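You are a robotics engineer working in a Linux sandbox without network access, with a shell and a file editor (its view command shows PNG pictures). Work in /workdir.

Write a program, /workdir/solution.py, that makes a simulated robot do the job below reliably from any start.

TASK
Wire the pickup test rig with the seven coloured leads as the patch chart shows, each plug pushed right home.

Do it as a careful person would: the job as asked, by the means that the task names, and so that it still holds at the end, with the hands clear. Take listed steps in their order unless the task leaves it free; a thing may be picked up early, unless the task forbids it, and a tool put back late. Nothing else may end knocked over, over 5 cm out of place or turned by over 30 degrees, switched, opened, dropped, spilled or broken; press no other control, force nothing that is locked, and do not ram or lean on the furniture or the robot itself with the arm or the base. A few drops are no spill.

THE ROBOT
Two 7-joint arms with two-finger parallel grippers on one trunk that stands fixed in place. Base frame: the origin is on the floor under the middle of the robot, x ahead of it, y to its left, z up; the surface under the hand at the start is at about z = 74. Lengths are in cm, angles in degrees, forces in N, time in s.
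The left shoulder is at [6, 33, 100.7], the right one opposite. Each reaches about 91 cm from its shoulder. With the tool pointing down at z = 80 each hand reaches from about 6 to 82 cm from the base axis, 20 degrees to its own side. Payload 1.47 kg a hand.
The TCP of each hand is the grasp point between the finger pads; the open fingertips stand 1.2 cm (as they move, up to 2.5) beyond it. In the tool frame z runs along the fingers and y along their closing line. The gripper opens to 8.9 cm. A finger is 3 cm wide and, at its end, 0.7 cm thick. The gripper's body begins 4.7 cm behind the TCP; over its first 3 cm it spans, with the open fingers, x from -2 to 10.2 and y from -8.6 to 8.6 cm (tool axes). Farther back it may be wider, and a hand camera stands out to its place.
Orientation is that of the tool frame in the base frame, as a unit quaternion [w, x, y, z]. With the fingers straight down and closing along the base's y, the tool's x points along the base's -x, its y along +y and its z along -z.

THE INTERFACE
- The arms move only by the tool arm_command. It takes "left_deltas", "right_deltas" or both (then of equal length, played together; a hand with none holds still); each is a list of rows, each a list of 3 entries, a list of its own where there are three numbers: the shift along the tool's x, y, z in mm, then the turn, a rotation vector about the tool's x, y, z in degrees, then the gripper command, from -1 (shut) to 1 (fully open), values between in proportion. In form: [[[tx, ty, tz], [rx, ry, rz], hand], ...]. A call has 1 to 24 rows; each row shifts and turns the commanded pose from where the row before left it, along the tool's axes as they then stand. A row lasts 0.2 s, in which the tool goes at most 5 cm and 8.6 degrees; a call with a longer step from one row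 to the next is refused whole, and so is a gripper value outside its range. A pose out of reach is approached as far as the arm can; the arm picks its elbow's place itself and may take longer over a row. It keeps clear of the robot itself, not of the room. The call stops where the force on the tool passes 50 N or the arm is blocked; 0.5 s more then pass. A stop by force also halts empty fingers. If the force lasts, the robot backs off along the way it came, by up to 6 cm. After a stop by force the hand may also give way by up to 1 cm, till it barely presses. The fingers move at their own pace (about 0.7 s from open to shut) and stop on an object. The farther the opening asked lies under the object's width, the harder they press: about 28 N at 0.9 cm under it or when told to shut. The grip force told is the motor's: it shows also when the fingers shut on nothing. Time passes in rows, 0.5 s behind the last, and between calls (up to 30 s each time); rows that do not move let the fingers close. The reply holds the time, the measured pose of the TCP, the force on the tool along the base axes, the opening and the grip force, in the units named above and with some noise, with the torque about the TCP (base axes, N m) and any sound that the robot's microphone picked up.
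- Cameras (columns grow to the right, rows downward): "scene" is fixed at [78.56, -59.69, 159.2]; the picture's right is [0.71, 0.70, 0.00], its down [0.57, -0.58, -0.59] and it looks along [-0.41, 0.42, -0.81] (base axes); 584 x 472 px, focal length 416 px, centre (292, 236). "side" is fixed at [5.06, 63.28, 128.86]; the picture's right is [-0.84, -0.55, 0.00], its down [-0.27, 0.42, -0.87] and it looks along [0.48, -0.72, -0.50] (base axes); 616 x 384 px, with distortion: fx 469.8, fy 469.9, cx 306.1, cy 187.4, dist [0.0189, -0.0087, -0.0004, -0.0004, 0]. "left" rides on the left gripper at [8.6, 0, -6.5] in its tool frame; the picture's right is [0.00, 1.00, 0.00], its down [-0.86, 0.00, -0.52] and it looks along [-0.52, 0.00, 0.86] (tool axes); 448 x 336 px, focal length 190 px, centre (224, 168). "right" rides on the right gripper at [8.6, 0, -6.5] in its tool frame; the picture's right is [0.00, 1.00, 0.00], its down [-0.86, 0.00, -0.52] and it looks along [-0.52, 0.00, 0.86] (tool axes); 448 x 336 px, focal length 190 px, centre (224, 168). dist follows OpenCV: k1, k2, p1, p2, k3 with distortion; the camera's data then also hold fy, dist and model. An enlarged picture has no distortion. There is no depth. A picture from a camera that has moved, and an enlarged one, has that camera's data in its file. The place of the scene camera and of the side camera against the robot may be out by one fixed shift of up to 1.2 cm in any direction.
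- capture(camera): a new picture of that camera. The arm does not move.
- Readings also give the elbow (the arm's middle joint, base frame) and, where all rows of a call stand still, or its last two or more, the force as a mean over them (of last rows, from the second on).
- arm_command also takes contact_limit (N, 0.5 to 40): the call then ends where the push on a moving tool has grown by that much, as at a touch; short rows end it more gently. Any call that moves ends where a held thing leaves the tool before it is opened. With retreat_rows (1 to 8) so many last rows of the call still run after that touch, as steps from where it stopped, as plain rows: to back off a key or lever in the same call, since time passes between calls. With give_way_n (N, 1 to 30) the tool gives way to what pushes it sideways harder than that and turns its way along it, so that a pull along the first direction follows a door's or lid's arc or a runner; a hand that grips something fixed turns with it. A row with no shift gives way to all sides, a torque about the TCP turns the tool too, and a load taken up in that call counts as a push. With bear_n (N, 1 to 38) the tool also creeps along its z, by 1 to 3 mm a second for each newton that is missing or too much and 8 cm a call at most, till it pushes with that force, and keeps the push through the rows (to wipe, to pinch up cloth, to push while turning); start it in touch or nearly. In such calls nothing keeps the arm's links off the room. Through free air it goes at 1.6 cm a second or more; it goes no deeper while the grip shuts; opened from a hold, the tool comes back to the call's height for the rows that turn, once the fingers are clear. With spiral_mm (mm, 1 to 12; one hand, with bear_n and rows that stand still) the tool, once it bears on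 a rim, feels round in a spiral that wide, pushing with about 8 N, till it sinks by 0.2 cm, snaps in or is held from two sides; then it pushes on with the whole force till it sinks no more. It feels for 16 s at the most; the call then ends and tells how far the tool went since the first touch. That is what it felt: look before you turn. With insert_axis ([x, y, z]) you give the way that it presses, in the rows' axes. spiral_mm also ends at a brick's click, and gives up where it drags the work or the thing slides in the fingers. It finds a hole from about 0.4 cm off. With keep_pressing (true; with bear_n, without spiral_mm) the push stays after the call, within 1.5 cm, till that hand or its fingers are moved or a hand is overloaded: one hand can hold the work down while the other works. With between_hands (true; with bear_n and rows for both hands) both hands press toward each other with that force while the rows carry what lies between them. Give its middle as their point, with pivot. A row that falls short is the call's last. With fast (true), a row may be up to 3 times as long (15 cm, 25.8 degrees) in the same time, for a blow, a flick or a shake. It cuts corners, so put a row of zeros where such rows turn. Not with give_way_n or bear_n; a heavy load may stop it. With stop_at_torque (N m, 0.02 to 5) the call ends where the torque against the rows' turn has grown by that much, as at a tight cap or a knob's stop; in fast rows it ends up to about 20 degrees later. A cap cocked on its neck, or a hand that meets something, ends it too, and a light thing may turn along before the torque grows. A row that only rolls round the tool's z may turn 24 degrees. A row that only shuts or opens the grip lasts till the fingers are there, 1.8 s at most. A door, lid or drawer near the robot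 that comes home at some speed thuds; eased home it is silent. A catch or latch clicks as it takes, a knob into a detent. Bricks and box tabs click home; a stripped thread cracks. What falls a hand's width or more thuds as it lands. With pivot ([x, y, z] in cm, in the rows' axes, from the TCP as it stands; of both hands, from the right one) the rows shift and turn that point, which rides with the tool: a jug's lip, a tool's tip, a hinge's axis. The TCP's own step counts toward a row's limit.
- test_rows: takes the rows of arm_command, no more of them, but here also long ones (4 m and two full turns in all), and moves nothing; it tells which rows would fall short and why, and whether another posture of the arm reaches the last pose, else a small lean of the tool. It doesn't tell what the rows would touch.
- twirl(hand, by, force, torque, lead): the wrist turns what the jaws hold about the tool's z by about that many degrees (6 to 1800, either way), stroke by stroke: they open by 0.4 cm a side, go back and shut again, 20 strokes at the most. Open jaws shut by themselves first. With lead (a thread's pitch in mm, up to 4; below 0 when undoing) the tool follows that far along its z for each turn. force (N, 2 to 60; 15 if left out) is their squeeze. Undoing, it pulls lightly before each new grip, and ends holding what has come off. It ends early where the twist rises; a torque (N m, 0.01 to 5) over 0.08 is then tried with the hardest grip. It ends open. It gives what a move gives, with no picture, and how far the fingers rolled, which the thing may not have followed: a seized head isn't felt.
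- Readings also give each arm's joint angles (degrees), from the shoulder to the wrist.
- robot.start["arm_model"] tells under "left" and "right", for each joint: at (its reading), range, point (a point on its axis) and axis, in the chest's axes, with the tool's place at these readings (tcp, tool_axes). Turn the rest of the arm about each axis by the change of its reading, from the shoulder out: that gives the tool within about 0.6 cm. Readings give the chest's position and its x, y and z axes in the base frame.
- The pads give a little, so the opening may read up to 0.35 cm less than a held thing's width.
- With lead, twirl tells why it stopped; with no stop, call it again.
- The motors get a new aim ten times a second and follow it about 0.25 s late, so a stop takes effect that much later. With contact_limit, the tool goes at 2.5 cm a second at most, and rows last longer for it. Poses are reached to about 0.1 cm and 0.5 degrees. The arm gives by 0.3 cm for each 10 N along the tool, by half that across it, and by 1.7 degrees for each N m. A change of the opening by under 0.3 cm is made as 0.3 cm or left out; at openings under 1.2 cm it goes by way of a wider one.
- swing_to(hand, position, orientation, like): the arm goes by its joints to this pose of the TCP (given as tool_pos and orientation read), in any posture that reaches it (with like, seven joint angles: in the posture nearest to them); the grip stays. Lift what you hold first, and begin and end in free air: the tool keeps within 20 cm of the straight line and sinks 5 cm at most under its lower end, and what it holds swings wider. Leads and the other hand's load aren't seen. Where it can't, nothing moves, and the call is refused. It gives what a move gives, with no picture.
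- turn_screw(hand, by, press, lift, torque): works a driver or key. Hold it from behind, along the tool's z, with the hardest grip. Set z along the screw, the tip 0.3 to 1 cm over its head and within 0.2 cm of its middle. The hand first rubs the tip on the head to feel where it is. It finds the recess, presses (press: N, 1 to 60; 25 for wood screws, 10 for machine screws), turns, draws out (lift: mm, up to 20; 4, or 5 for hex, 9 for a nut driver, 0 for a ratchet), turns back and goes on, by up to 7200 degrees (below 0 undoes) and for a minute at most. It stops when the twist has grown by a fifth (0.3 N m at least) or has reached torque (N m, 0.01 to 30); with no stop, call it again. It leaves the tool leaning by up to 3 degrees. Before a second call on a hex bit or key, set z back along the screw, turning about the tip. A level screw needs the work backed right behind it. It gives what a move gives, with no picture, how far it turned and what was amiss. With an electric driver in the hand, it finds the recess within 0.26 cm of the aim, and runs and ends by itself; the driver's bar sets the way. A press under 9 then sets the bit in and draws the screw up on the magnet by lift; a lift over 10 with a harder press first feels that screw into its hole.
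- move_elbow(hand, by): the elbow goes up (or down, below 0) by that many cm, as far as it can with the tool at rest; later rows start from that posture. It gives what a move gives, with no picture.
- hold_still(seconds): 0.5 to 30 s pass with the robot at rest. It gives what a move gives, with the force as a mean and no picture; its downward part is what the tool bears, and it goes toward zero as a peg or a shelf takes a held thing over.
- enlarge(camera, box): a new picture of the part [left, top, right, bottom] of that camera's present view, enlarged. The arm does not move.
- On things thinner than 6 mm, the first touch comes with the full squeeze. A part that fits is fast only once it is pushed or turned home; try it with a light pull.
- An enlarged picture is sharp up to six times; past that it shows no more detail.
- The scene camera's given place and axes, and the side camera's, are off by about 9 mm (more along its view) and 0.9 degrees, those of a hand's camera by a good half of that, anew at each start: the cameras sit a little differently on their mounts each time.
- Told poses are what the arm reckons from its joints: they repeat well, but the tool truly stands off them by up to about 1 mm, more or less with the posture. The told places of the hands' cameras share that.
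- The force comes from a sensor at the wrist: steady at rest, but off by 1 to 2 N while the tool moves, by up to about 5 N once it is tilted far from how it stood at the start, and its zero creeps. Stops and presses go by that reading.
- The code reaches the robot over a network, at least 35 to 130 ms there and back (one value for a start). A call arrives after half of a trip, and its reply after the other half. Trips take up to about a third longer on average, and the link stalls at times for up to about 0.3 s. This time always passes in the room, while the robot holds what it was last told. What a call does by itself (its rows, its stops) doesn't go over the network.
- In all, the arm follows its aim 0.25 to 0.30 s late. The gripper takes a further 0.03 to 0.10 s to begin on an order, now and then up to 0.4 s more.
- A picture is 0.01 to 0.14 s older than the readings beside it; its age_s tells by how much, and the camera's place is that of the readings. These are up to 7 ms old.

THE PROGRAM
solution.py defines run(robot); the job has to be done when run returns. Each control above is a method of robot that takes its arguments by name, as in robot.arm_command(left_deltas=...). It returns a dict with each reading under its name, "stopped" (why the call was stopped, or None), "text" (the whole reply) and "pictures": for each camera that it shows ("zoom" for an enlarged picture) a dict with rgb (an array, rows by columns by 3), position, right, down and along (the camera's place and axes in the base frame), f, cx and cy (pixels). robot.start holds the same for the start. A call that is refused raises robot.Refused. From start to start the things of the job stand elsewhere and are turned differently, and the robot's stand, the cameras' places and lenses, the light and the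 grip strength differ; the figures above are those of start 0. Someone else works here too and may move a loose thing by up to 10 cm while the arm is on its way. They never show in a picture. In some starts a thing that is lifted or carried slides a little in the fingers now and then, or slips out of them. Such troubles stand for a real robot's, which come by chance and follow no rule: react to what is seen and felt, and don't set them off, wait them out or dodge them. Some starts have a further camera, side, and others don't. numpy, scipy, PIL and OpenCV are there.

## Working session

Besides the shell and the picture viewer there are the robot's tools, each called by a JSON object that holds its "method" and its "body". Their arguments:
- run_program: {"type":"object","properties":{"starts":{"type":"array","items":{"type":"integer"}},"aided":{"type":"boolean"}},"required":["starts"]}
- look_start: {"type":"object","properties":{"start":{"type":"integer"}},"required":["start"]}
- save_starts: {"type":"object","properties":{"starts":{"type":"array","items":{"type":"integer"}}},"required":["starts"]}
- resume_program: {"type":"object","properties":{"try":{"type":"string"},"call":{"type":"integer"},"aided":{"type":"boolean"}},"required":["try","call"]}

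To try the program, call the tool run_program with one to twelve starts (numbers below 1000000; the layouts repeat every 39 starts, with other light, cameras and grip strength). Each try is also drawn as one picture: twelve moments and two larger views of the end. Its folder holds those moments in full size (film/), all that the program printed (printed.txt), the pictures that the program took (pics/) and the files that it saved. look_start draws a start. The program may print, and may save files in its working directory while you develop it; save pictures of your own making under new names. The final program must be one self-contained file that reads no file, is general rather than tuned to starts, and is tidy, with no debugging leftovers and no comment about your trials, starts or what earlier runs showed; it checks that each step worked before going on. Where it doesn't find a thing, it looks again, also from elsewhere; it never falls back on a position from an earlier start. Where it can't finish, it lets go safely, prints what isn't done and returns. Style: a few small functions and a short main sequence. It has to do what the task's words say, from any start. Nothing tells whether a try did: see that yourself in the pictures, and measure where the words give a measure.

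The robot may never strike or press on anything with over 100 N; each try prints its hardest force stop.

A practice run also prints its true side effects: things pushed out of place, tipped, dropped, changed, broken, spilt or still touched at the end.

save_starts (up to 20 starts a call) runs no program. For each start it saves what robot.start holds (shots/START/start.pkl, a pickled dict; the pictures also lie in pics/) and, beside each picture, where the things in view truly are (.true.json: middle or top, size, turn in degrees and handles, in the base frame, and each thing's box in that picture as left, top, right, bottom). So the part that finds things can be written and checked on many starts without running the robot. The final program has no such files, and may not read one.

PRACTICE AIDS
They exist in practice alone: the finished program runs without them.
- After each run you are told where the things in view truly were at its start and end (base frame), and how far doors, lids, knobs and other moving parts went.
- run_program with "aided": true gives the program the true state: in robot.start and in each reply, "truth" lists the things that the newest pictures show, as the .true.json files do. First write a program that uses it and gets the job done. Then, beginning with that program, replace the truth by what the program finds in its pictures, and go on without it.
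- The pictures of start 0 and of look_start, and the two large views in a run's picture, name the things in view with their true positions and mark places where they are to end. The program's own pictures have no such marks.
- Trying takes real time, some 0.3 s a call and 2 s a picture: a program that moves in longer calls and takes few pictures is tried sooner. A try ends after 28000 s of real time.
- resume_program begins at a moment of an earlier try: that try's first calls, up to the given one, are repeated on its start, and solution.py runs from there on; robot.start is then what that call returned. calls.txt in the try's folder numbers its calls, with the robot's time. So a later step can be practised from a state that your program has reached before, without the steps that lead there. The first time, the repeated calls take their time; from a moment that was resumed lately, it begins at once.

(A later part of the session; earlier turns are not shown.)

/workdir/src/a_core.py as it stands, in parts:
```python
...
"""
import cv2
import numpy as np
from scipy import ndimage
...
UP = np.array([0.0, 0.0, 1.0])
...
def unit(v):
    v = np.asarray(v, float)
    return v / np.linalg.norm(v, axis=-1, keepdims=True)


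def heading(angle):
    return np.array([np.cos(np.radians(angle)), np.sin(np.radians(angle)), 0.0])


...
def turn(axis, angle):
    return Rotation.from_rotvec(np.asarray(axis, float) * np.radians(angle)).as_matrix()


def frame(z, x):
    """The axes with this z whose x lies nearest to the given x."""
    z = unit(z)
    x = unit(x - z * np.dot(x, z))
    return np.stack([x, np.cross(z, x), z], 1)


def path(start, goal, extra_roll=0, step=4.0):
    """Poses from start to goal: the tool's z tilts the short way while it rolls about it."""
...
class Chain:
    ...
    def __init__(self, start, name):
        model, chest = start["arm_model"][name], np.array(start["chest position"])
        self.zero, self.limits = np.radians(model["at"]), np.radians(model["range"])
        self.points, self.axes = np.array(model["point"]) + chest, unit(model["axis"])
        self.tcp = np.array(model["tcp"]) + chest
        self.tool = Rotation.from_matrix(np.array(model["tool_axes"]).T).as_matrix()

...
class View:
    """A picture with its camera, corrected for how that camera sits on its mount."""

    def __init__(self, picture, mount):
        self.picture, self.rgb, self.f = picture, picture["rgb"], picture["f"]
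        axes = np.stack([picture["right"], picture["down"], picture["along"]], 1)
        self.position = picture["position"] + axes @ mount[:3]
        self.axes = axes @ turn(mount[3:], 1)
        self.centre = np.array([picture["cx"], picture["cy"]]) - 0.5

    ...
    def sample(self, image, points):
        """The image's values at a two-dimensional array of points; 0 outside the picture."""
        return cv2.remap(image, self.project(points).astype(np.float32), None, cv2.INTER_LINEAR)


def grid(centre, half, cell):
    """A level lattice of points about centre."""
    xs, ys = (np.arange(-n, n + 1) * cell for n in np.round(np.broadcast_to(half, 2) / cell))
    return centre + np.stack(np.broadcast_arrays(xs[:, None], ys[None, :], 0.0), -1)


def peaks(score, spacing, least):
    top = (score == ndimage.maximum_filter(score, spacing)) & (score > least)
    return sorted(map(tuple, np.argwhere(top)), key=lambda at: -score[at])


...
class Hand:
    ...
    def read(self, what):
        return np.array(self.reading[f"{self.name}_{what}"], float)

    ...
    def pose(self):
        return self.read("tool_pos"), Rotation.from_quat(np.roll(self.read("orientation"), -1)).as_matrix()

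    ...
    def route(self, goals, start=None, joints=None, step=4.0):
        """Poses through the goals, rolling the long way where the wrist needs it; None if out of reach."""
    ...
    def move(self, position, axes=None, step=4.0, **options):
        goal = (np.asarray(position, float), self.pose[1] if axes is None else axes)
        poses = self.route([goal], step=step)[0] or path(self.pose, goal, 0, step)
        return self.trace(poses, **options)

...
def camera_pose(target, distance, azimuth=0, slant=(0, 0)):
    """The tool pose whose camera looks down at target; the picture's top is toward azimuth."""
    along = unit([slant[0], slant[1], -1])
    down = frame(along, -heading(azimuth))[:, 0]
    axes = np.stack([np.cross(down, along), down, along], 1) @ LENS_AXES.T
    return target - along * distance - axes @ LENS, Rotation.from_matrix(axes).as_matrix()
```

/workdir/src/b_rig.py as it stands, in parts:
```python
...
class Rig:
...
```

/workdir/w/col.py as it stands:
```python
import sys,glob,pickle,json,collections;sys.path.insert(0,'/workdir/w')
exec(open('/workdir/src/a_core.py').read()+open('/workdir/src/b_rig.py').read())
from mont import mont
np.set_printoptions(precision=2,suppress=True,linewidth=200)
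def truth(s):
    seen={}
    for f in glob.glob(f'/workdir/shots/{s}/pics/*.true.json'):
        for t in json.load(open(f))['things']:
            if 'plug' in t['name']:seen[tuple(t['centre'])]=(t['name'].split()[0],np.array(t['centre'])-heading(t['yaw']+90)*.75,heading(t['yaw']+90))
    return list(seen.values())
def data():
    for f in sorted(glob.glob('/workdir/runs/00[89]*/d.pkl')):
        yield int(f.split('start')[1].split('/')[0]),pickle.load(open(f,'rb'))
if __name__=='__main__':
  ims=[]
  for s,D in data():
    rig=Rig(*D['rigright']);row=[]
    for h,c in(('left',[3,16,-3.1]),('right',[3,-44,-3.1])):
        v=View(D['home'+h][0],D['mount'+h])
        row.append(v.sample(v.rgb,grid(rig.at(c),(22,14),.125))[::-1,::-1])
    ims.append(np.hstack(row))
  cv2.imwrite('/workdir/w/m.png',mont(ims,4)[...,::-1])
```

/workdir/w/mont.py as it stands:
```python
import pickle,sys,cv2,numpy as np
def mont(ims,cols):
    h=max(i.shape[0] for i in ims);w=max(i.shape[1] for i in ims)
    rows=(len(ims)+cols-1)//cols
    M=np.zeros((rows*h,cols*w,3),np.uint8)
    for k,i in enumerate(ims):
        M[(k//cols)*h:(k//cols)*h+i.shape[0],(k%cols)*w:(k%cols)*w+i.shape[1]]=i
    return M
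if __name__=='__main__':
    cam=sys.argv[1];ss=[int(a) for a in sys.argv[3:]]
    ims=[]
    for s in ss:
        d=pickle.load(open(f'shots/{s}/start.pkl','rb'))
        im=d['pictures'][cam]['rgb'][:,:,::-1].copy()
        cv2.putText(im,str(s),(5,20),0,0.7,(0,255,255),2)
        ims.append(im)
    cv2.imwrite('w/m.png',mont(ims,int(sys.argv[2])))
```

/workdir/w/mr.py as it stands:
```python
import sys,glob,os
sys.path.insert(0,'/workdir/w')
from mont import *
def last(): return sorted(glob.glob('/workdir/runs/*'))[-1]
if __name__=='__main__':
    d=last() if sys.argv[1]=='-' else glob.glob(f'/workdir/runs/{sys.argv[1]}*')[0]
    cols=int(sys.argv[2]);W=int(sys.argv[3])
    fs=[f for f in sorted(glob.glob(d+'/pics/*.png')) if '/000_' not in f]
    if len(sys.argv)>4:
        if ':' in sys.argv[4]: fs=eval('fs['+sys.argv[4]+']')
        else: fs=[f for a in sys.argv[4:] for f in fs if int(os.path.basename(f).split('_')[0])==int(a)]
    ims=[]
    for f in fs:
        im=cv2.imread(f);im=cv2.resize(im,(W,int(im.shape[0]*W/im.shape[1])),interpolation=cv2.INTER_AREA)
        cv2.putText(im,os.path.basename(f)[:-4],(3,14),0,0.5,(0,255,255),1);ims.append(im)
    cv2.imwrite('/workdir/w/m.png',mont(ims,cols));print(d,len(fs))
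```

```bash
cd /workdir && python3 - <<'E'
import json
d=json.load(open('shots/0/pics/000_scene.true.json'))
print([t for t in d['things'] if 'plug' in t['name']][:3])
E
ls runs; ls runs/00[4-7]*/pics | head -80
```

```text
[{'name': 'green plug', 'centre': [39.1, 24.6, 74.7], 'size': [1.4, 1.4, 6.6], 'yaw': -70.0, 'tilt': 90, 'foot_top_z': [73.9, 75.5], 'box': [382, 159, 404, 167]}, {'name': 'green plug', 'centre': [40.3, 21.8, 74.7], 'size': [1.4, 1.4, 6.6], 'yaw': -67.0, 'tilt': 90, 'foot_top_z': [73.9, 75.5], 'box': [379, 166, 402, 174]}, {'name': 'red plug', 'centre': [42.6, 15.8, 74.7], 'size': [1.4, 1.4, 6.6], 'yaw': -93.0, 'tilt': 90, 'foot_top_z': [74.0, 75.4], 'box': [375, 178, 394, 192]}]
003_start0
004_start0
005_start0
006_start0
007_start0
008_start0
008_start24
009_start1
009_start10
009_start11
009_start12
009_start14
009_start26
009_start27
009_start3
009_start4
009_start5
runs/004_start0/pics:
000_left.json
000_left.png
000_right.json
000_right.png
000_scene.json
000_scene.png
000_side.json
000_side.png
004_zoom.json
004_zoom.png
005_zoom.json
005_zoom.png
007_zoom.json
007_zoom.png
008_zoom.json
008_zoom.png
010_zoom.json
010_zoom.png
012_left.json
012_left.png

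runs/005_start0/pics:
000_left.json
000_left.png
000_right.json
000_right.png
000_scene.json
000_scene.png
000_side.json
000_side.png
006_zoom.json
006_zoom.png
009_zoom.json
009_zoom.png
013_zoom.json
013_zoom.png
016_zoom.json
016_zoom.png
020_zoom.json
020_zoom.png
023_zoom.json
023_zoom.png
027_zoom.json
027_zoom.png
030_zoom.json
030_zoom.png
036_zoom.json
036_zoom.png
039_zoom.json
039_zoom.png
043_zoom.json
043_zoom.png
046_zoom.json
046_zoom.png
050_zoom.json
050_zoom.png
053_zoom.json
053_zoom.png
057_zoom.json
057_zoom.png
060_zoom.json
060_zoom.png

runs/006_start0/pics:
000_left.json
000_left.png
000_right.json
000_right.png
000_scene.json
000_scene.png
000_side.json
000_side.png
010_zoom.json
010_zoom.png
011_zoom.json
011_zoom.png
013_zoom.json
013_zoom.png
014_zoom.json
```

```bash
cd /workdir && ls runs/006_start0/pics/*.png runs/007_start0/pics/*.png | xargs -n1 basename | tr '\n' ' '; python3 w/mr.py 007 4 440
```

```text
000_left.png 000_right.png 000_scene.png 000_side.png 010_zoom.png 011_zoom.png 013_zoom.png 014_zoom.png 017_zoom.png 019_zoom.png 020_zoom.png 021_zoom.png 038_zoom.png 039_zoom.png 042_zoom.png 043_zoom.png 000_left.png 000_right.png 000_scene.png 000_side.png 010_zoom.png 012_zoom.png 015_zoom.png 017_zoom.png 019_zoom.png 020_side.png 023_zoom.png 025_zoom.png 027_zoom.png 028_zoom.png 031_zoom.png 032_zoom.png 033_side.png /workdir/runs/007_start0 13
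```

View /workdir/w/m.png

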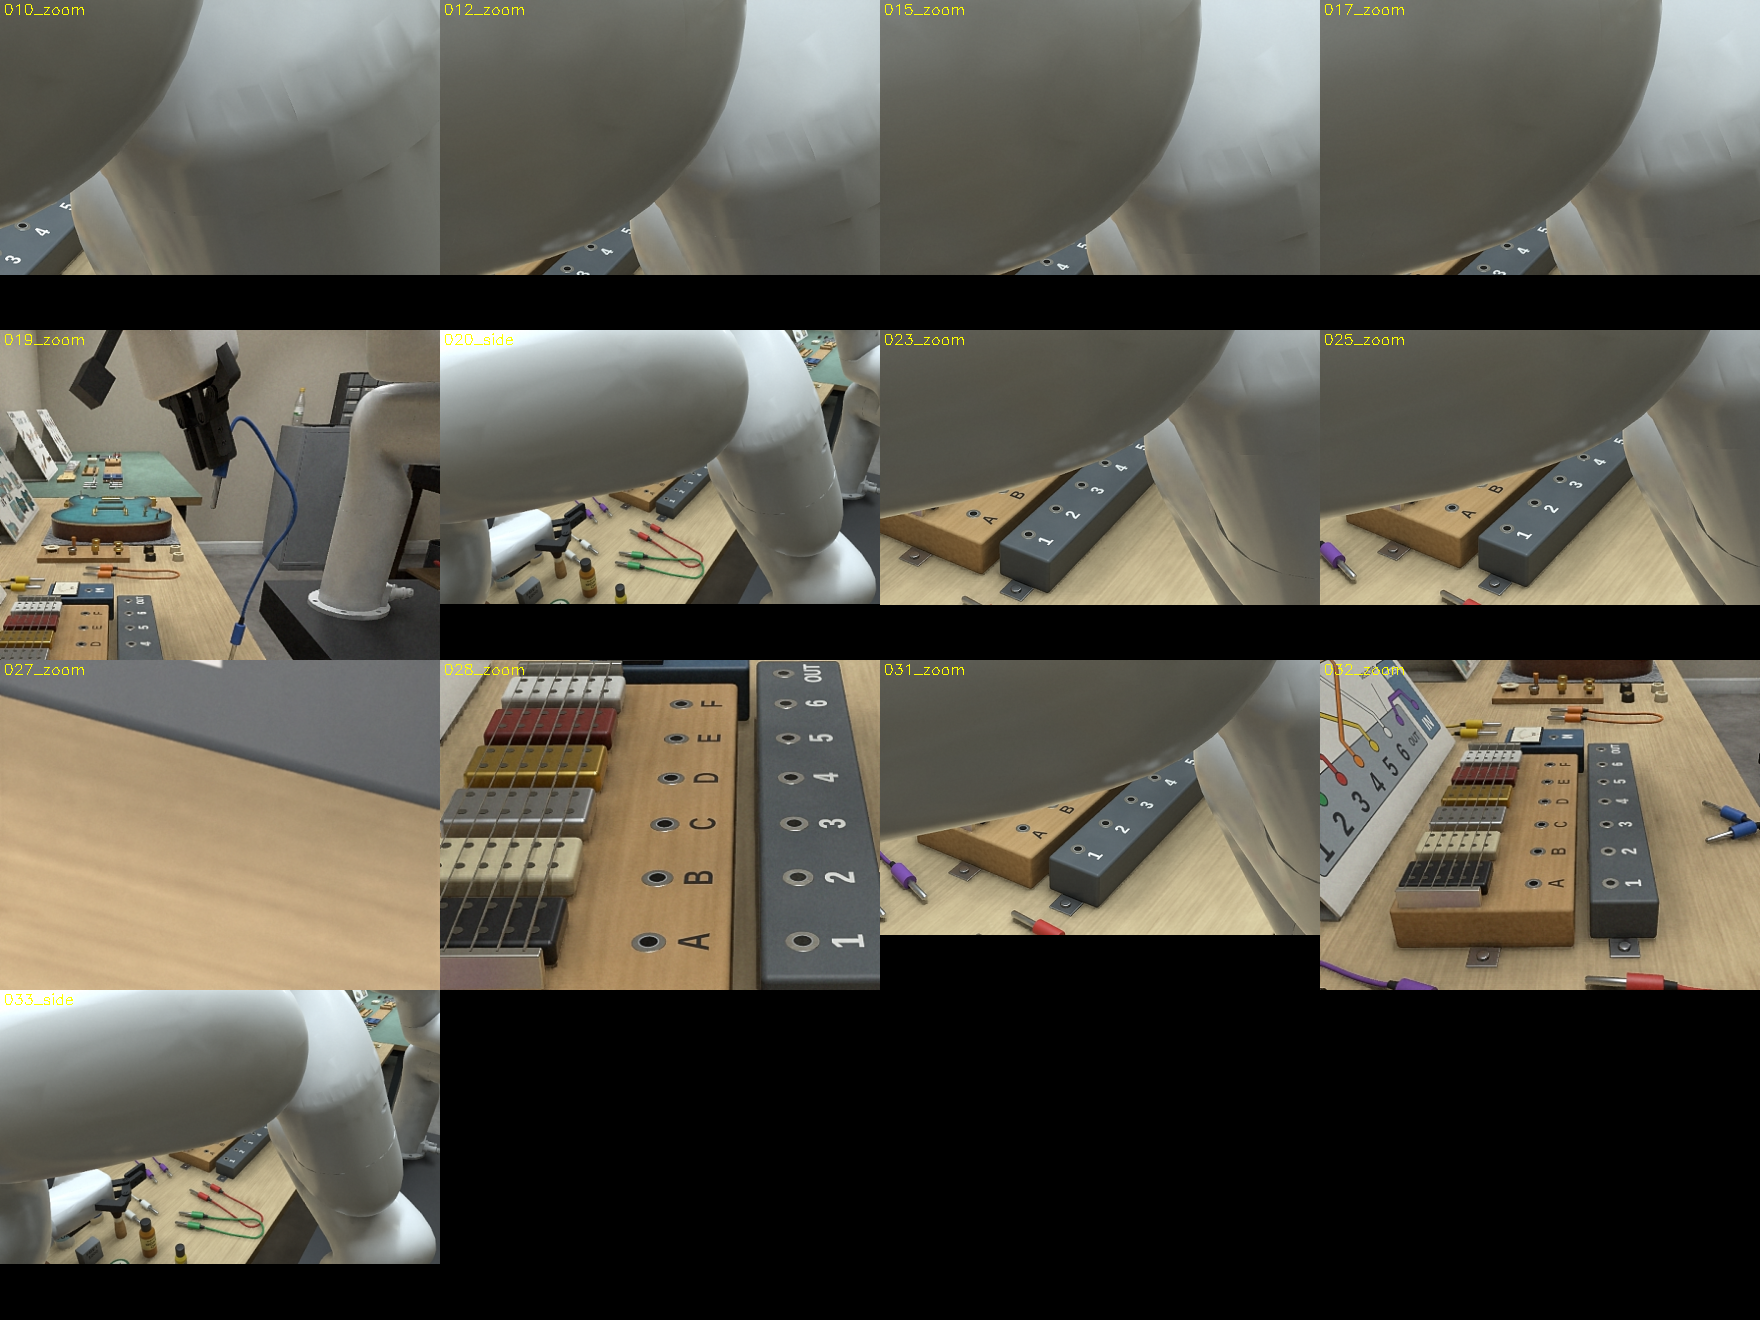

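```bash
cd /workdir && python3 w/mr.py 006 4 440
```

```text
/workdir/runs/006_start0 12
```

View /workdir/w/m.png

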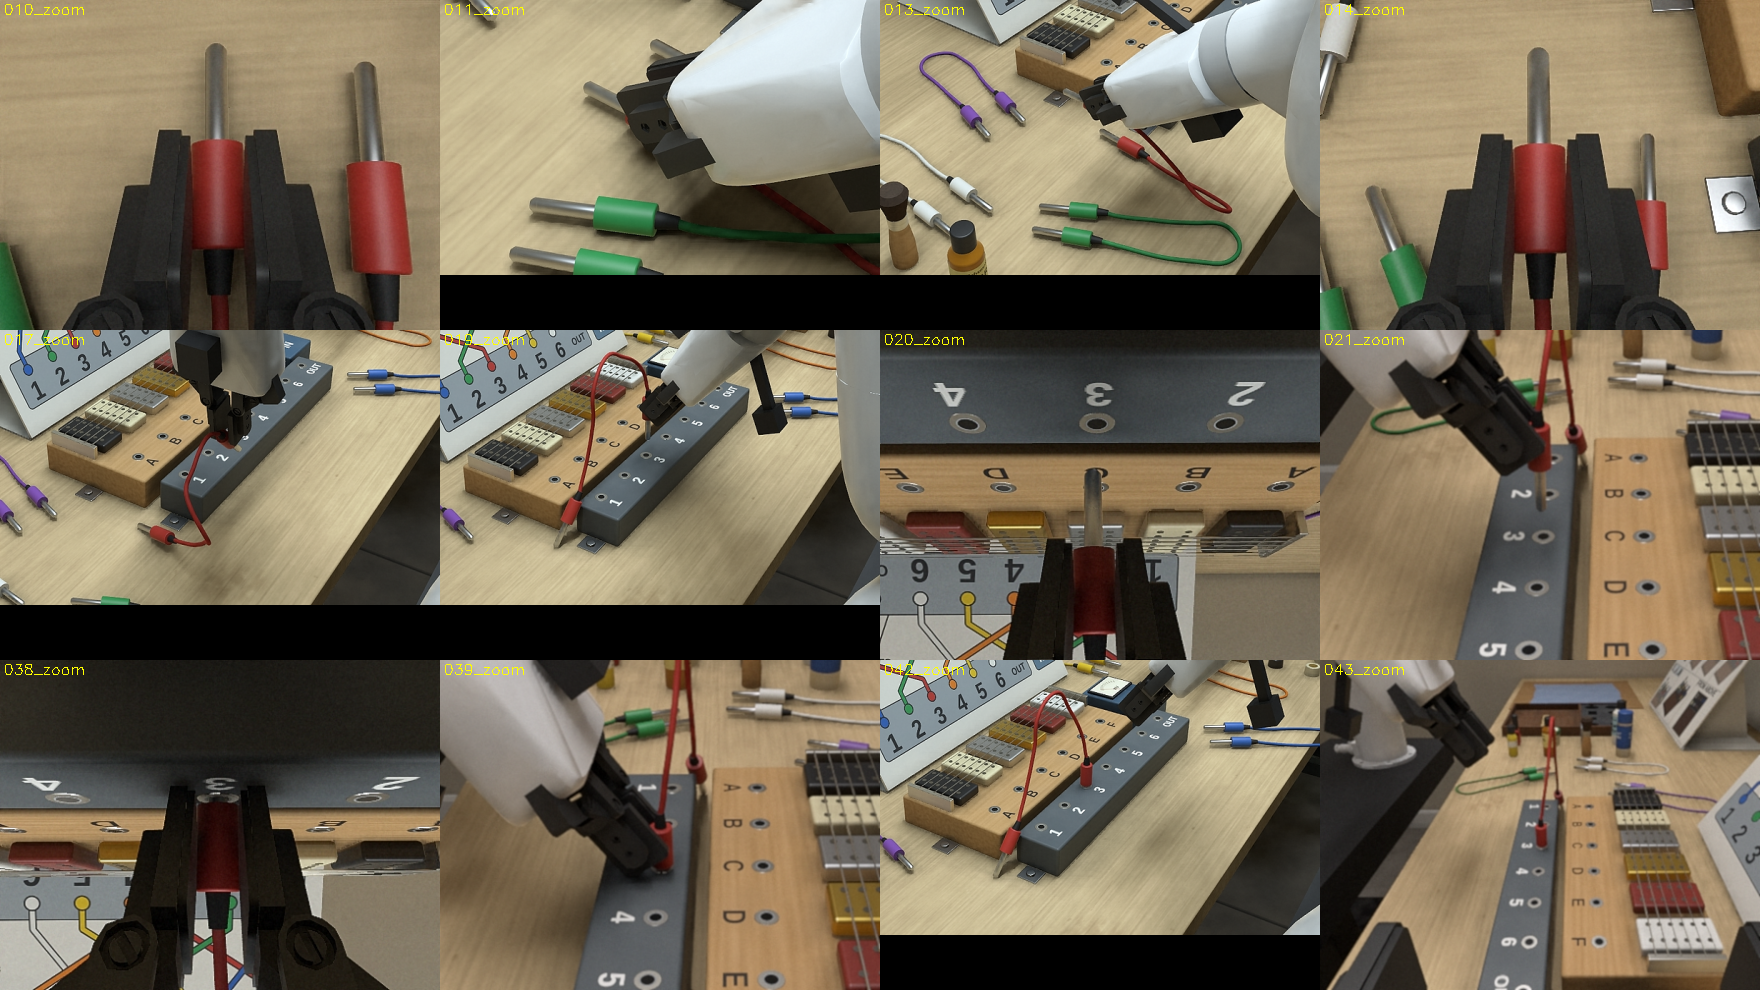

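```bash
cd /workdir && cat > src/c_plugs.py <<'E'


# ---------------------------------------------------------------- finding plugs

# A plug along its axis, from the middle of its barrel.
BARREL, RADIUS, TIP, RELIEF = 1.35, 0.7, 4.05, -2.55
# Each lead's colour over the bench's: logarithms of the ratios in red, green and blue.
SHADES = {"red": (-0.01, -0.65, -0.49), "blue": (-0.85, -0.41, 0.26), "yellow": (0.1, 0.15, -0.7),
          "green": (-0.77, -0.05, -0.23), "white": (0.16, 0.29, 0.51), "orange": (0.17, -0.17, -0.55),
          "purple": (-0.33, -0.59, 0.24)}
Plug = namedtuple("Plug", "centre axis")


def ramp(x, low, high):
    return np.clip((x - low) / (high - low), 0, 1)


def split_light(logs):
    light = np.mean(logs, -1, keepdims=True)
    return logs - light, light


def log_image(rgb):
    return np.log(cv2.GaussianBlur(rgb.astype(np.float32), (0, 0), 0.7) + 8)


def over_bench(rgb, tint):
    """A picture's hue and lightness against the bench's, whose hue is about tint."""
    hue, light = split_light(log_image(rgb))
    for _ in range(2):
        bench = np.linalg.norm(hue - tint, axis=2) < 0.08
        if bench.mean() > 0.03:
            tint = np.median(hue[bench], 0)
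    light = light[..., 0]
    usual = np.percentile(light[bench] if bench.mean() > 0.03 else light, 60)
    weight = (bench & (np.abs(light - usual) < 0.35)).astype(np.float32)
    level = ((cv2.blur(light * weight, (61, 61)) + 0.05 * usual) / (cv2.blur(weight, (61, 61)) + 0.05))
    return hue - tint, light - level


def likeness(hue, light, shade):
    """From 0 to 1, how much each pixel looks like this shade."""
    pixel = hue + 0.4 * light[..., None]
    wanted = np.subtract(shade, 0.6 * np.mean(shade))
    along = pixel @ wanted / (wanted @ wanted)
    across = np.linalg.norm(pixel - along[..., None] * wanted, axis=2) / np.linalg.norm(wanted)
    return ramp(along, 0.2, 0.7) * ramp(across / np.maximum(along, 0.6), 0.55, 0.3)


def plug_maps(view, colour):
    """Per pixel: is it the barrel's colour, is it black, is it anything but bench."""
    hue, light = over_bench(view.rgb, view.tint)
    barrel = likeness(hue, light, SHADES[colour])
    black = ramp(light, -0.3, -0.8) * (1 - barrel)
    thing = ramp(np.linalg.norm(hue, axis=2) + 0.3 * np.abs(light), 0.08, 0.2)
    return np.dstack([barrel, black, thing]).astype(np.float32)


ALONG, ACROSS = np.mgrid[-2.6:4.7:0.14, -1.12:1.13:0.14]


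def plug_misfit(view, maps, plug):
    """What a view shows about a plug less what it should: barrel, strain relief and pin."""
    ray = unit(plug.centre - view.position)
    side = np.cross(plug.axis, ray)
    sine = max(np.linalg.norm(side), 0.2)
    seen = view.sample(maps, plug.centre + ALONG[..., None] * plug.axis + ACROSS[..., None] * side / sine)
    cap = np.sqrt(np.maximum(RADIUS ** 2 - ACROSS ** 2, 0)) * (plug.axis @ ray) / sine
    ends = np.where(ALONG * cap < 0, np.where(np.abs(ACROSS) > 0.35, np.abs(cap), 0), np.abs(cap))

    def inside(distance):
        return ramp(distance, -0.15, 0.15)

    barrel = inside(RADIUS - np.abs(ACROSS)) * inside(BARREL + ends - np.abs(ALONG))
    relief = inside(0.3 - np.abs(ACROSS)) * inside(-BARREL - ends - 0.1 - ALONG) * inside(ALONG - RELIEF - 0.1)
    pin = inside(0.32 - np.abs(ACROSS)) * inside(TIP - ALONG)
    near_pin = (ALONG > BARREL + ends + 0.2) & (np.abs(ACROSS) < 0.7)
    return ((seen[..., 0] - barrel) * (np.abs(ALONG) < 2.3), (seen[..., 1] - 1) * relief,
            (seen[..., 2] - pin) * near_pin * 0.5)


def plug_cost(sights, plug):
    return np.mean([sum(np.sum(m ** 2) for m in plug_misfit(*sight, plug)) for sight in sights]) / 193


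def fit_plug(sights, guess):
    """The pose near guess that best explains the views."""
    across = frame(guess.axis, np.roll(guess.axis, 1) + [0.1, 0.2, 0.4])[:, :2]

    def posed(x):
        return Plug(guess.centre + x[:3], unit(guess.axis + across @ x[3:] / 3))

    def misfit(x):
        return np.concatenate([m.ravel() for sight in sights for m in plug_misfit(*sight, posed(x))] + [x])

    x = np.zeros(5)
    for _ in range(8):
        jac = np.stack([(misfit(x + d) - misfit(x - d)) / 0.1 for d in 0.05 * np.eye(5)], 1)
        change = np.linalg.lstsq(jac, -misfit(x), rcond=None)[0]
        x += min((change * k for k in (0.5, 1, 2, 4)), key=lambda c: np.sum(misfit(x + c) ** 2))
        if np.abs(change).max() < 0.005:
            break
    return posed(x)


def find_plugs(views, colour, centre, half, heights):
    """The plugs of a colour that the views agree on, the best match first."""
    sights = [(view, plug_maps(view, colour)) for view in views]
    layers = np.stack([grid(np.r_[centre[:2], z], half, 0.25) for z in heights])
    score = np.ones(layers.shape[:3], np.float32)
    for view, maps in sights:
        size = 0.35 * view.f / np.linalg.norm(view.position - centre)
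        blob = cv2.GaussianBlur(maps[..., 0], (0, 0), size)
        blob -= cv2.GaussianBlur(maps[..., 0], (0, 0), 4 * size)
        score = np.minimum(score, [view.sample(blob, layer) for layer in layers])
    axes = [unit(heading(a) + UP * rise) for rise in (0, -0.6, -1.7) for a in range(0, 360, 20)] + [-UP]
    found = []
    for at in peaks(score, 9, 0.3)[:8]:
        guess = min((Plug(layers[at], axis) for axis in axes), key=lambda p: plug_cost(sights, p))
        if plug_cost(sights, guess) < 1.0:
            plug = fit_plug(sights, guess)
            found.append((plug_cost(sights, plug), plug))
    return sorted(found, key=lambda f: f[0])
E
python3 - <<'E'
import re
s=open('/workdir/src/a_core.py').read()
s=s.replace('import cv2\n','from collections import namedtuple\n\nimport cv2\n',1)
s=s.replace('def __init__(self, picture, mount):\n        self.picture, self.rgb, self.f = picture, picture["rgb"], picture["f"]','def __init__(self, picture, mount, tint=None):\n        self.picture, self.rgb, self.f, self.tint = picture, picture["rgb"], picture["f"], tint')
open('/workdir/src/a_core.py','w').write(s)
E
sed -i "s#open('/workdir/src/b_rig.py').read())#open('/workdir/src/b_rig.py').read()+open('/workdir/src/c_plugs.py').read())#" w/col.py
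cat > w/t_find.py <<'E'
from col import *
import time
cols=collections.defaultdict(list)
for s,D in data():
    T=truth(s);rig=Rig(*D['rigright']);t0=time.time()
    for h,c in(('left',[3,16,-3.1]),('right',[3,-46,-3.1])):
        tint=np.median(split_light(log_image(D['home'+h][0]['rgb']))[0].reshape(-1,3),0)
        vs=[View(p,D['mount'+h],tint) for p in D['home'+h]]
        out=''
        for col in SHADES:
            F=find_plugs(vs,col,rig.at(c),(24,16),rig.table+np.arange(.7,7,.5))
            if F:out+=' '+col[:2]+':'
            for k,p in F:
                e=[(np.linalg.norm(p.centre-c_),np.degrees(np.arccos(p.axis@a))) for cc,c_,a in T if cc==col]
                e=min(e) if e else (9,0)
                out+='%.2f'%k+('(%.2f,%.0f) '%e if e[0]<2 else '[%.1f] '%p.centre[2])
                if k<.5:
                    v=vs[0];hu,li=over_bench(v.rgb,tint);n=np.cross(UP,p.axis);P=p.centre+np.linspace(-.9,.9,7)[:,None,None]*p.axis+np.linspace(-.35,.35,5)[None,:,None]*n
                    cols[col].append(np.median(v.sample((hu+li[...,None]).astype(np.float32),P).reshape(-1,3),0))
        print(s,h[0],out)
print(time.time()-t0)
for c,L in cols.items():print(c,len(L),np.median(L,0),np.std(L,0))
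E
python3 w/t_find.py
```

```text
0 l  re:0.06(0.30,2) 0.08(0.27,1) 0.48[81.4] 0.78[74.3]  bl:0.74[81.1]  gr:0.10(0.37,2) 0.12(0.30,3)  wh:0.16(0.20,1) 0.18(0.17,3) 0.52[74.0] 0.63[81.1] 0.83[79.9] 0.97[77.5]  or:0.61[80.4]  pu:0.13(0.38,3) 0.14(0.39,4) 0.45[81.2] 
0 r  bl:0.07(0.35,2) 0.07(0.41,2) 0.37[81.5] 0.56[77.4] 0.57[78.2] 0.70[79.6] 0.72[77.1] 0.75[77.4]  ye:0.10[74.8] 0.10[74.8] 0.70[81.6]  wh:0.63[74.2] 0.63[80.3] 0.63[78.2] 0.67[81.3] 0.71[77.7] 0.71[74.6] 0.73[77.5] 0.74[78.4]  or:0.06[74.9] 0.07[74.9] 0.70[74.6] 0.74[74.7] 0.84[74.6] 0.86[74.7]  pu:0.47[81.7] 0.58[81.4] 
24 l  re:0.12(0.30,18) 0.20(0.33,31) 0.69[79.1] 0.70[74.6] 0.86[74.3]  bl:0.68[80.8]  gr:0.14(0.29,0) 0.16(0.32,2)  wh:0.21(0.34,6) 0.25(0.32,7) 0.56[74.8] 0.60[81.8] 0.69[78.6] 0.75[79.0] 0.80[76.2]  or:0.56[79.9]  pu:0.10(0.28,1) 0.11(0.32,1) 
24 r  bl:0.04(0.24,1) 0.05(0.25,1) 0.53[77.6] 0.56[80.4] 0.59[80.2] 0.60[76.9] 0.62[77.8] 0.71[75.1]  ye:0.09[74.7] 0.25[74.7]  wh:0.50[74.1] 0.66[77.0] 0.69[77.5] 0.72[78.2] 0.73[77.5] 0.74[75.6] 0.76[78.0] 0.78[77.2]  or:0.09[74.7] 0.10[74.8] 0.68[74.4] 0.73[74.5] 0.86[74.2] 0.87[74.4] 0.88[74.3] 
1 l  re:0.07(0.16,2) 0.10(0.30,5) 0.71[74.9] 0.75[81.4] 0.84[74.2]  bl:0.73[81.0]  ye:0.79[77.4]  gr:0.13(0.28,2) 0.15(0.27,0)  wh:0.18(0.28,8) 0.20(0.29,0) 0.45[74.0] 0.71[80.1] 0.72[75.7] 0.88[78.4] 0.91[80.5]  or:0.56[79.9]  pu:0.15(0.42,7) 0.16(0.34,7) 0.65[81.5] 
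1 r  bl:0.06(0.37,1) 0.07(0.39,1) 0.34[81.5] 0.56[77.8] 0.60[77.9] 0.63[77.8] 0.66[78.0] 0.70[77.1]  ye:0.07[74.9] 0.08[74.9] 0.50[81.5] 0.73[74.4]  wh:0.53[74.2] 0.62[80.0] 0.68[76.2] 0.72[78.7] 0.74[78.1] 0.77[78.7] 0.79[74.9] 0.81[78.1]  or:0.18[75.0] 0.50[75.5] 0.69[74.6] 0.73[74.0] 0.85[74.7] 0.88[74.5] 0.88[74.4] 0.88[74.7]  pu:0.70[80.9] 
10 l  re:0.09(0.38,1) 0.29[79.7] 0.48(0.82,57) 0.66[76.2] 0.76[75.5] 0.80[74.6] 0.82[74.4] 0.84[74.8]  bl:0.68[81.0]  gr:0.17(0.28,6) 0.17(0.18,6) 0.74[75.5]  wh:0.18(0.30,0) 0.31(0.34,33) 0.55[74.7] 0.57[81.4] 0.66[79.0] 0.89[75.7]  or:0.69[80.0]  pu:0.12(0.33,5) 0.15(0.35,2) 0.66[81.4] 
10 r  bl:0.09(0.27,1) 0.10(0.34,8) 0.17(0.41,21) 0.48[78.7] 0.51[81.7] 0.54[78.7] 0.57[77.7] 0.74[76.9]  ye:0.07[74.8] 0.08[74.8] 0.42[81.4] 0.73[74.6] 0.86[74.5]  wh:0.61[74.6] 0.63[80.0] 0.66[78.5] 0.66[80.9] 0.70[77.2] 0.71[75.8] 0.73[77.6] 0.79[78.0]  or:0.16[75.0] 0.21[74.9] 0.53[81.5] 0.74[74.3] 0.80[74.9] 0.88[74.7] 0.92[74.7]  pu:0.72[80.8] 
11 l  re:0.07(0.14,2) 0.08(0.26,1) 0.79[74.6] 0.87[75.6]  bl:0.44[81.5] 0.69[81.0]  gr:0.14(0.20,0) 0.15(0.26,5)  wh:0.17(0.37,8) 0.34(0.67,47) 0.51[74.2] 0.66[81.3] 0.71[75.9] 0.85[78.8]  or:0.67[80.3]  pu:0.14(0.37,6) 0.16(0.36,8) 0.44[81.3] 
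11 r  bl:0.04(0.07,1) 0.06(0.16,2) 0.38[81.4] 0.63[78.1] 0.71[77.0] 0.71[79.4] 0.73[77.3] 0.74[76.9]  ye:0.09[74.7] 0.11[74.7]  wh:0.53[74.1] 0.71[77.3] 0.75[77.7] 0.77[77.3] 0.77[78.2]  or:0.24[74.6] 0.51[81.4] 0.53[75.0] 0.68[74.4] 0.83[75.2] 
12 l  re:0.11(0.24,12) 0.11(0.23,12) 0.84[74.9] 0.85[74.5] 0.90[79.9]  bl:0.65[75.6] 0.71[81.1]  ye:0.70[77.0]  gr:0.14(0.14,3) 0.15(0.17,3) 0.48[81.2] 0.84[74.9]  wh:0.15(0.33,1) 0.18(0.38,0) 0.45[74.0] 0.50[81.0] 0.71[79.5] 0.75[78.8] 0.85[75.6]  or:0.64[80.1]  pu:0.15(0.52,9) 0.15(0.54,9) 0.46[81.3] 
12 r  bl:0.05(0.22,1) 0.05(0.25,2) 0.48[78.7] 0.57[77.8] 0.62[77.6] 0.64[81.0] 0.68[79.7] 0.70[77.8]  ye:0.08[74.8] 0.09[74.9] 0.37[81.4]  wh:0.47[74.1] 0.64[80.9] 0.69[77.2] 0.71[81.1] 0.76[77.5] 0.79[77.7] 0.81[74.9] 0.84[78.5]  or:0.06[74.9] 0.07[74.9] 0.55[81.5]  pu:0.63[81.5] 0.66[81.1] 
14 l  re:0.06(0.14,1) 0.07(0.06,3) 0.55[81.7] 0.71[76.3]  bl:0.56[77.0] 0.58[81.0] 0.65[76.4] 0.74[81.2]  gr:0.13(0.26,4) 0.13(0.33,3) 0.45[81.4]  wh:0.19(0.52,3) 0.31(0.62,44) 0.50[74.1] 0.86[79.0]  or:0.65[80.0]  pu:0.15(0.57,6) 0.16(0.61,5) 0.51[81.7] 
14 r  bl:0.05(0.48,7) 0.05(0.42,6) 0.64[80.8] 0.67[77.8] 0.67[77.2] 0.68[78.0] 0.70[77.7] 0.74[77.3]  ye:0.12[74.9] 0.12[74.9] 0.42[81.4]  wh:0.58[74.8] 0.64[78.2] 0.65[78.7] 0.78[78.7] 0.80[77.9] 0.89[80.1]  or:0.08[74.9] 0.08[74.9] 0.41[81.3] 0.72[74.4] 0.82[74.8] 0.85[74.7] 0.88[74.6] 
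26 l  re:0.07(0.23,2) 0.11(0.26,13) 0.70[74.4] 0.80[74.6] 0.94[81.1]  bl:0.66[74.5] 0.74[80.8]  gr:0.12(0.27,4) 0.13(0.24,4) 0.84[75.0] 0.85[74.8] 0.91[79.2]  wh:0.14(0.23,13) 0.15(0.28,2) 0.46[73.9] 0.66[79.5] 0.81[74.7]  or:0.65[79.4]  pu:0.08(0.37,2) 0.08(0.39,2) 0.39[81.2] 0.76[74.2] 
26 r  bl:0.06(0.32,1) 0.06(0.34,1) 0.46[81.5] 0.46[78.6] 0.55[77.7] 0.59[80.4] 0.67[77.6] 0.83[74.7]  ye:0.10[74.7] 0.12[74.8] 0.65[81.6]  wh:0.54[74.2] 0.61[79.9] 0.67[78.5] 0.71[74.5] 0.75[77.7] 0.80[78.1] 0.80[78.5] 0.81[78.5]  or:0.07[74.8] 0.07[74.8] 0.44[81.3] 0.80[74.4] 0.81[74.4] 0.82[74.9]  pu:0.50[81.4] 
27 l  re:0.08(0.25,2) 0.11(0.33,14) 0.29(0.43,41) 0.83[81.0] 0.85[74.9] 0.94[77.9]  bl:0.71[80.9]  gr:0.12(0.23,0) 0.13(0.20,1) 0.43[81.4]  wh:0.18(0.38,7) 0.19(0.37,8) 0.51[74.1] 0.62[81.3] 0.87[78.0] 0.88[78.0]  pu:0.13(0.37,7) 0.14(0.39,7) 0.49[81.4] 
27 r  bl:0.07(0.19,1) 0.08(0.23,1) 0.12(0.25,15) 0.54[81.6] 0.58[77.8] 0.67[79.5] 0.68[78.1] 0.73[77.1]  ye:0.10[74.8] 0.11[74.8] 0.72[81.6]  wh:0.55[74.1] 0.68[77.3] 0.70[77.8] 0.70[77.4] 0.74[77.7] 0.77[78.0] 0.77[77.7]  or:0.07[74.9] 0.07[74.9] 0.69[74.7] 0.70[74.5] 0.77[75.0] 0.78[74.6] 
3 l  bl:0.67[75.2] 0.74[80.8]  gr:0.14(0.36,3) 0.16(0.33,2) 0.86[74.7]  wh:0.15(0.12,1) 0.17(0.20,2) 0.55[81.3] 0.56[74.1] 0.64[81.0] 0.85[78.5]  or:0.62[80.0]  pu:0.14(0.30,7) 0.15(0.33,8) 0.44[81.2] 
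3 r  bl:0.05(0.26,1) 0.07(0.31,7) 0.58[77.8] 0.60[81.6] 0.64[76.9] 0.65[79.8] 0.68[77.8] 0.75[74.5]  ye:0.13[74.9] 0.19[74.8]  wh:0.47[74.1] 0.67[78.0] 0.68[78.1] 0.73[77.4] 0.76[78.5] 0.81[77.9] 0.81[77.9]  or:0.07[75.0] 0.07[74.9] 0.66[75.6] 0.68[75.5] 0.85[74.5] 
4 l  re:0.08(0.21,3) 0.09(0.22,3) 0.20(0.38,32) 0.81[76.7]  bl:0.69[81.2]  gr:0.18(0.24,5) 0.18(0.25,2)  wh:0.16(0.16,1) 0.17(0.16,1) 0.45[81.3] 0.47[74.1] 0.74[78.8] 0.75[77.2] 0.76[80.5]  or:0.56[80.1]  pu:0.10(0.27,3) 0.11(0.23,2) 0.46[81.4] 
4 r  bl:0.05(0.35,1) 0.05(0.34,2) 0.35[81.4] 0.46[78.7] 0.58[77.8] 0.60[77.8] 0.74[76.9] 0.77[74.5]  ye:0.09[74.9] 0.10[74.8]  wh:0.46[74.1] 0.62[80.4] 0.68[81.1] 0.73[77.5] 0.77[77.6] 0.77[77.6] 0.82[78.4] 0.83[74.9]  or:0.06[74.8] 0.07[74.7] 0.43[81.4]  pu:0.50[81.6] 
5 l  re:0.16(0.29,20) 0.47(0.66,60) 0.59[81.7] 0.77[75.3] 0.81[74.7] 0.86[75.9]  bl:0.48[81.6] 0.70[81.1]  gr:0.13(0.39,2) 0.20(0.38,19)  wh:0.18(0.33,11) 0.18(0.35,8) 0.57[74.7] 0.64[80.9] 0.69[74.6]  or:0.63[80.5]  pu:0.10(0.26,3) 0.11(0.31,3) 
5 r  bl:0.04(0.39,1) 0.04(0.39,3) 0.36[81.1] 0.48[78.6] 0.54[77.7] 0.60[80.5] 0.67[77.8] 0.68[77.7]  ye:0.09[74.9] 0.10[74.9] 0.69[74.6]  wh:0.49[74.2] 0.62[80.0] 0.66[80.8] 0.68[77.9] 0.70[77.2] 0.71[74.7] 0.76[77.7] 0.79[77.9]  or:0.07[75.0] 0.08[74.9] 0.69[74.7] 0.70[81.4] 0.80[74.5] 0.82[74.6] 0.84[74.6] 0.88[75.1]  pu:0.71[80.6] 
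7.929342269897461
red 26 [ 0.03 -0.63 -0.47] [0.04 0.07 0.09]
green 27 [-0.85 -0.09 -0.31] [0.06 0.04 0.05]
white 35 [0.19 0.33 0.55] [0.04 0.06 0.07]
purple 34 [-0.31 -0.58  0.29] [0.06 0.07 0.06]
blue 39 [-0.81 -0.38  0.33] [0.11 0.07 0.12]
yellow 28 [ 0.15  0.15 -0.82] [0.03 0.03 0.12]
orange 25 [ 0.17 -0.16 -0.5 ] [0.05 0.08 0.14]
```

```bash
cd /workdir && cat > src/z_t1.py <<'E'

import time
def plugR(a,xs,phi): return frame(a,xs)@turn([0,1,0],-phi)
def rows_of(poses,g):
    return [[list(map(float,r0.T @ (p1 - p0) * 10)), list(map(float,Rotation.from_matrix(r0.T @ r1).as_rotvec(degrees=True))),g] for (p0, r0), (p1, r1) in zip(poses, poses[1:])]
def run(robot):
    L,R=Hand(robot,'left'),Hand(robot,'right')
    for h in (L,R):
        h.move(np.r_[h.pose[0][:2],113]);h.move(*camera_pose(np.array([38,h.side*52,77.8]),45,h.side*10))
    S=np.array([38.7,18.7,77.8])
    for k in (0,6):
        s=S+[0,-5*k,0];G=s+[-10,0,-1.5];Rs=plugR(heading(90),UP,35)
        goals=[(G+UP*20,plugR(heading(90),UP,90)),(G+UP*8,Rs),(G,Rs),(G+UP*10,Rs),(s+[-2,0,9],plugR(-UP,heading(180),35)),(s+[-2,0,3],plugR(-UP,heading(180),35))]
        poses=[R.pose]
        for g in goals:
            p=path(poses[-1],g);n=len(p);poses+=[p[i] for i in sorted({(n-1)//3,2*(n-1)//3,n-1})]
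        t=time.time();r=robot.test_rows(right_deltas=rows_of(poses,1));print(len(poses)-1,time.time()-t,{k:v for k,v in r.items() if k not in('pictures',)})
        print(R.route(goals)[1])
    r=robot.test_rows(right_deltas=[[[0,0,10],[0,0,0],1]]);print(r)
    r=robot.test_rows(right_deltas=[[[0,0,10],[0,0,0],1],[[-900,0,0],[0,0,0],1]]);print(r['text'])
    r=robot.test_rows(right_deltas=[[[0,0,10],[0,0,170],1],[[0,0,0],[0,0,170],1]]);print(r['text'])
    r=robot.test_rows(right_deltas=[[[0,900,0],[0,0,0],1]]);print(r['text'])
E
cat src/a_core.py src/b_rig.py src/z_t1.py > solution.py
```

```text
(no output)
```

{"method": "run_program", "body": {"starts": [0]}}

```text
start 0: the program ran to its end; ended at 16 s after 11 calls; force stops 0; side effects: none; picture: runs/010_start0/film.png
truly, at the start (base frame, cm): green patch lead middle [30.7, 19.5, 74.4]; green plug middle [39.1, 24.6, 74.7], turned -70.0 degrees; green plug middle [40.3, 21.8, 74.7], turned -67.0 degrees; red patch lead middle [32.6, 14.9, 74.3]; red plug middle [42.6, 15.8, 74.7], turned -93.0 degrees; red plug middle [41.8, 11.8, 74.7], turned -96.0 degrees; white patch lead middle [60.1, 26.1, 74.3]; white plug middle [50.8, 29.5, 74.7], turned 82.0 degrees; white plug middle [50.2, 25.4, 74.7], turned 82.0 degrees; purple patch lead middle [65.8, 11.5, 74.3]; purple plug middle [57.4, 16.9, 74.7], turned 69.0 degrees; purple plug middle [55.9, 12.9, 74.7], turned 69.0 degrees; blue patch lead middle [26.7, -38.1, 74.3]; blue plug middle [33.6, -31.0, 74.7], turned -56.0 degrees; blue plug middle [35.9, -34.5, 74.7], turned -56.0 degrees; orange patch lead middle [38.1, -50.1, 74.3]
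truly, at the end (base frame, cm): green patch lead middle [30.7, 19.5, 74.4]; green plug middle [39.1, 24.6, 74.7], turned -70.0 degrees; green plug middle [40.3, 21.8, 74.7], turned -67.0 degrees; red patch lead middle [32.6, 14.9, 74.3]; red plug middle [42.6, 15.8, 74.7], turned -93.0 degrees; red plug middle [41.8, 11.8, 74.7], turned -96.0 degrees; white patch lead middle [60.1, 26.1, 74.3]; white plug middle [50.8, 29.5, 74.7], turned 82.0 degrees; white plug middle [50.2, 25.4, 74.7], turned 82.0 degrees; purple patch lead middle [65.8, 11.5, 74.3]; purple plug middle [57.4, 16.9, 74.7], turned 69.0 degrees; purple plug middle [55.9, 12.9, 74.7], turned 69.0 degrees; blue patch lead middle [26.7, -38.1, 74.3]; blue plug middle [33.6, -31.0, 74.7], turned -56.0 degrees; blue plug middle [35.9, -34.5, 74.7], turned -56.0 degrees; orange patch lead middle [38.1, -50.1, 74.3]
17 0.2087383270263672 {'stopped': None, 'text': 'every row is in reach', 'every row is in reach': ''}
[-1.01116165 -0.97758459  2.07040737  1.92152594  0.45607788  0.51006781
 -2.14083054]
17 0.7460994720458984 {'stopped': None, 'text': 'every row is in reach', 'every row is in reach': ''}
[-0.64747496 -0.48733304  1.68765869  2.90714317  0.47698188 -0.12696112
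 -2.49704209]
{'stopped': None, 'text': 'every row is in reach', 'every row is in reach': '', 'pictures': {}}
right hand would fall short: row 2 (row 2: the arm would meet the robot's body; short by 63.0 cm and 0.0 degrees; another posture of the arm reaches the last pose)
right hand would fall short: row 2 (row 2: joint 7 at its end (1 is at the shoulder); short by 0.0 cm and 74.0 degrees; another posture of the arm reaches the last pose)
right hand would fall short: row 1 (row 1: the arm is stretched; short by 41.8 cm and 0.0 degrees; no clear posture reaches the last pose from here)
```

```bash
cd /workdir && cat > w/t2.py <<'E'
from col import *
DD=dict(data());D=DD[24];rig=Rig(*D['rigright'])
v=View(D['calright'][0],D['mountright'])
im=v.sample(v.rgb,grid(rig.at([7,-17,0]),(14,24),.05)@np.eye(3))[::-1,::-1].copy()
for x in range(-6,22,2):
    r=int((21-x)/.05);cv2.line(im,(0,r),(im.shape[1],r),(255,255,0) if x%10==0 else (0,120,120),1);cv2.putText(im,str(x),(2,r-2),0,.4,(255,255,255),1)
for y in range(-40,8,2):
    c=int((7-y)/.05);cv2.line(im,(c,0),(c,im.shape[0]),(255,255,0) if y%10==0 else (0,120,120),1);cv2.putText(im,str(y),(c+2,12),0,.4,(255,255,255),1)
ch=mont([cv2.resize(DD[s]['chart']['rgb'],(320,240)) for s in (0,24,1,5,12,26)],3)
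cv2.imwrite('w/m.png',np.vstack([im[:,:960],ch])[...,::-1]);print(rig.yaw,v.position-rig.origin)
E
python3 w/t2.py
```

```text
-0.04207649862147574 [  2.41 -16.9   32.29]
```

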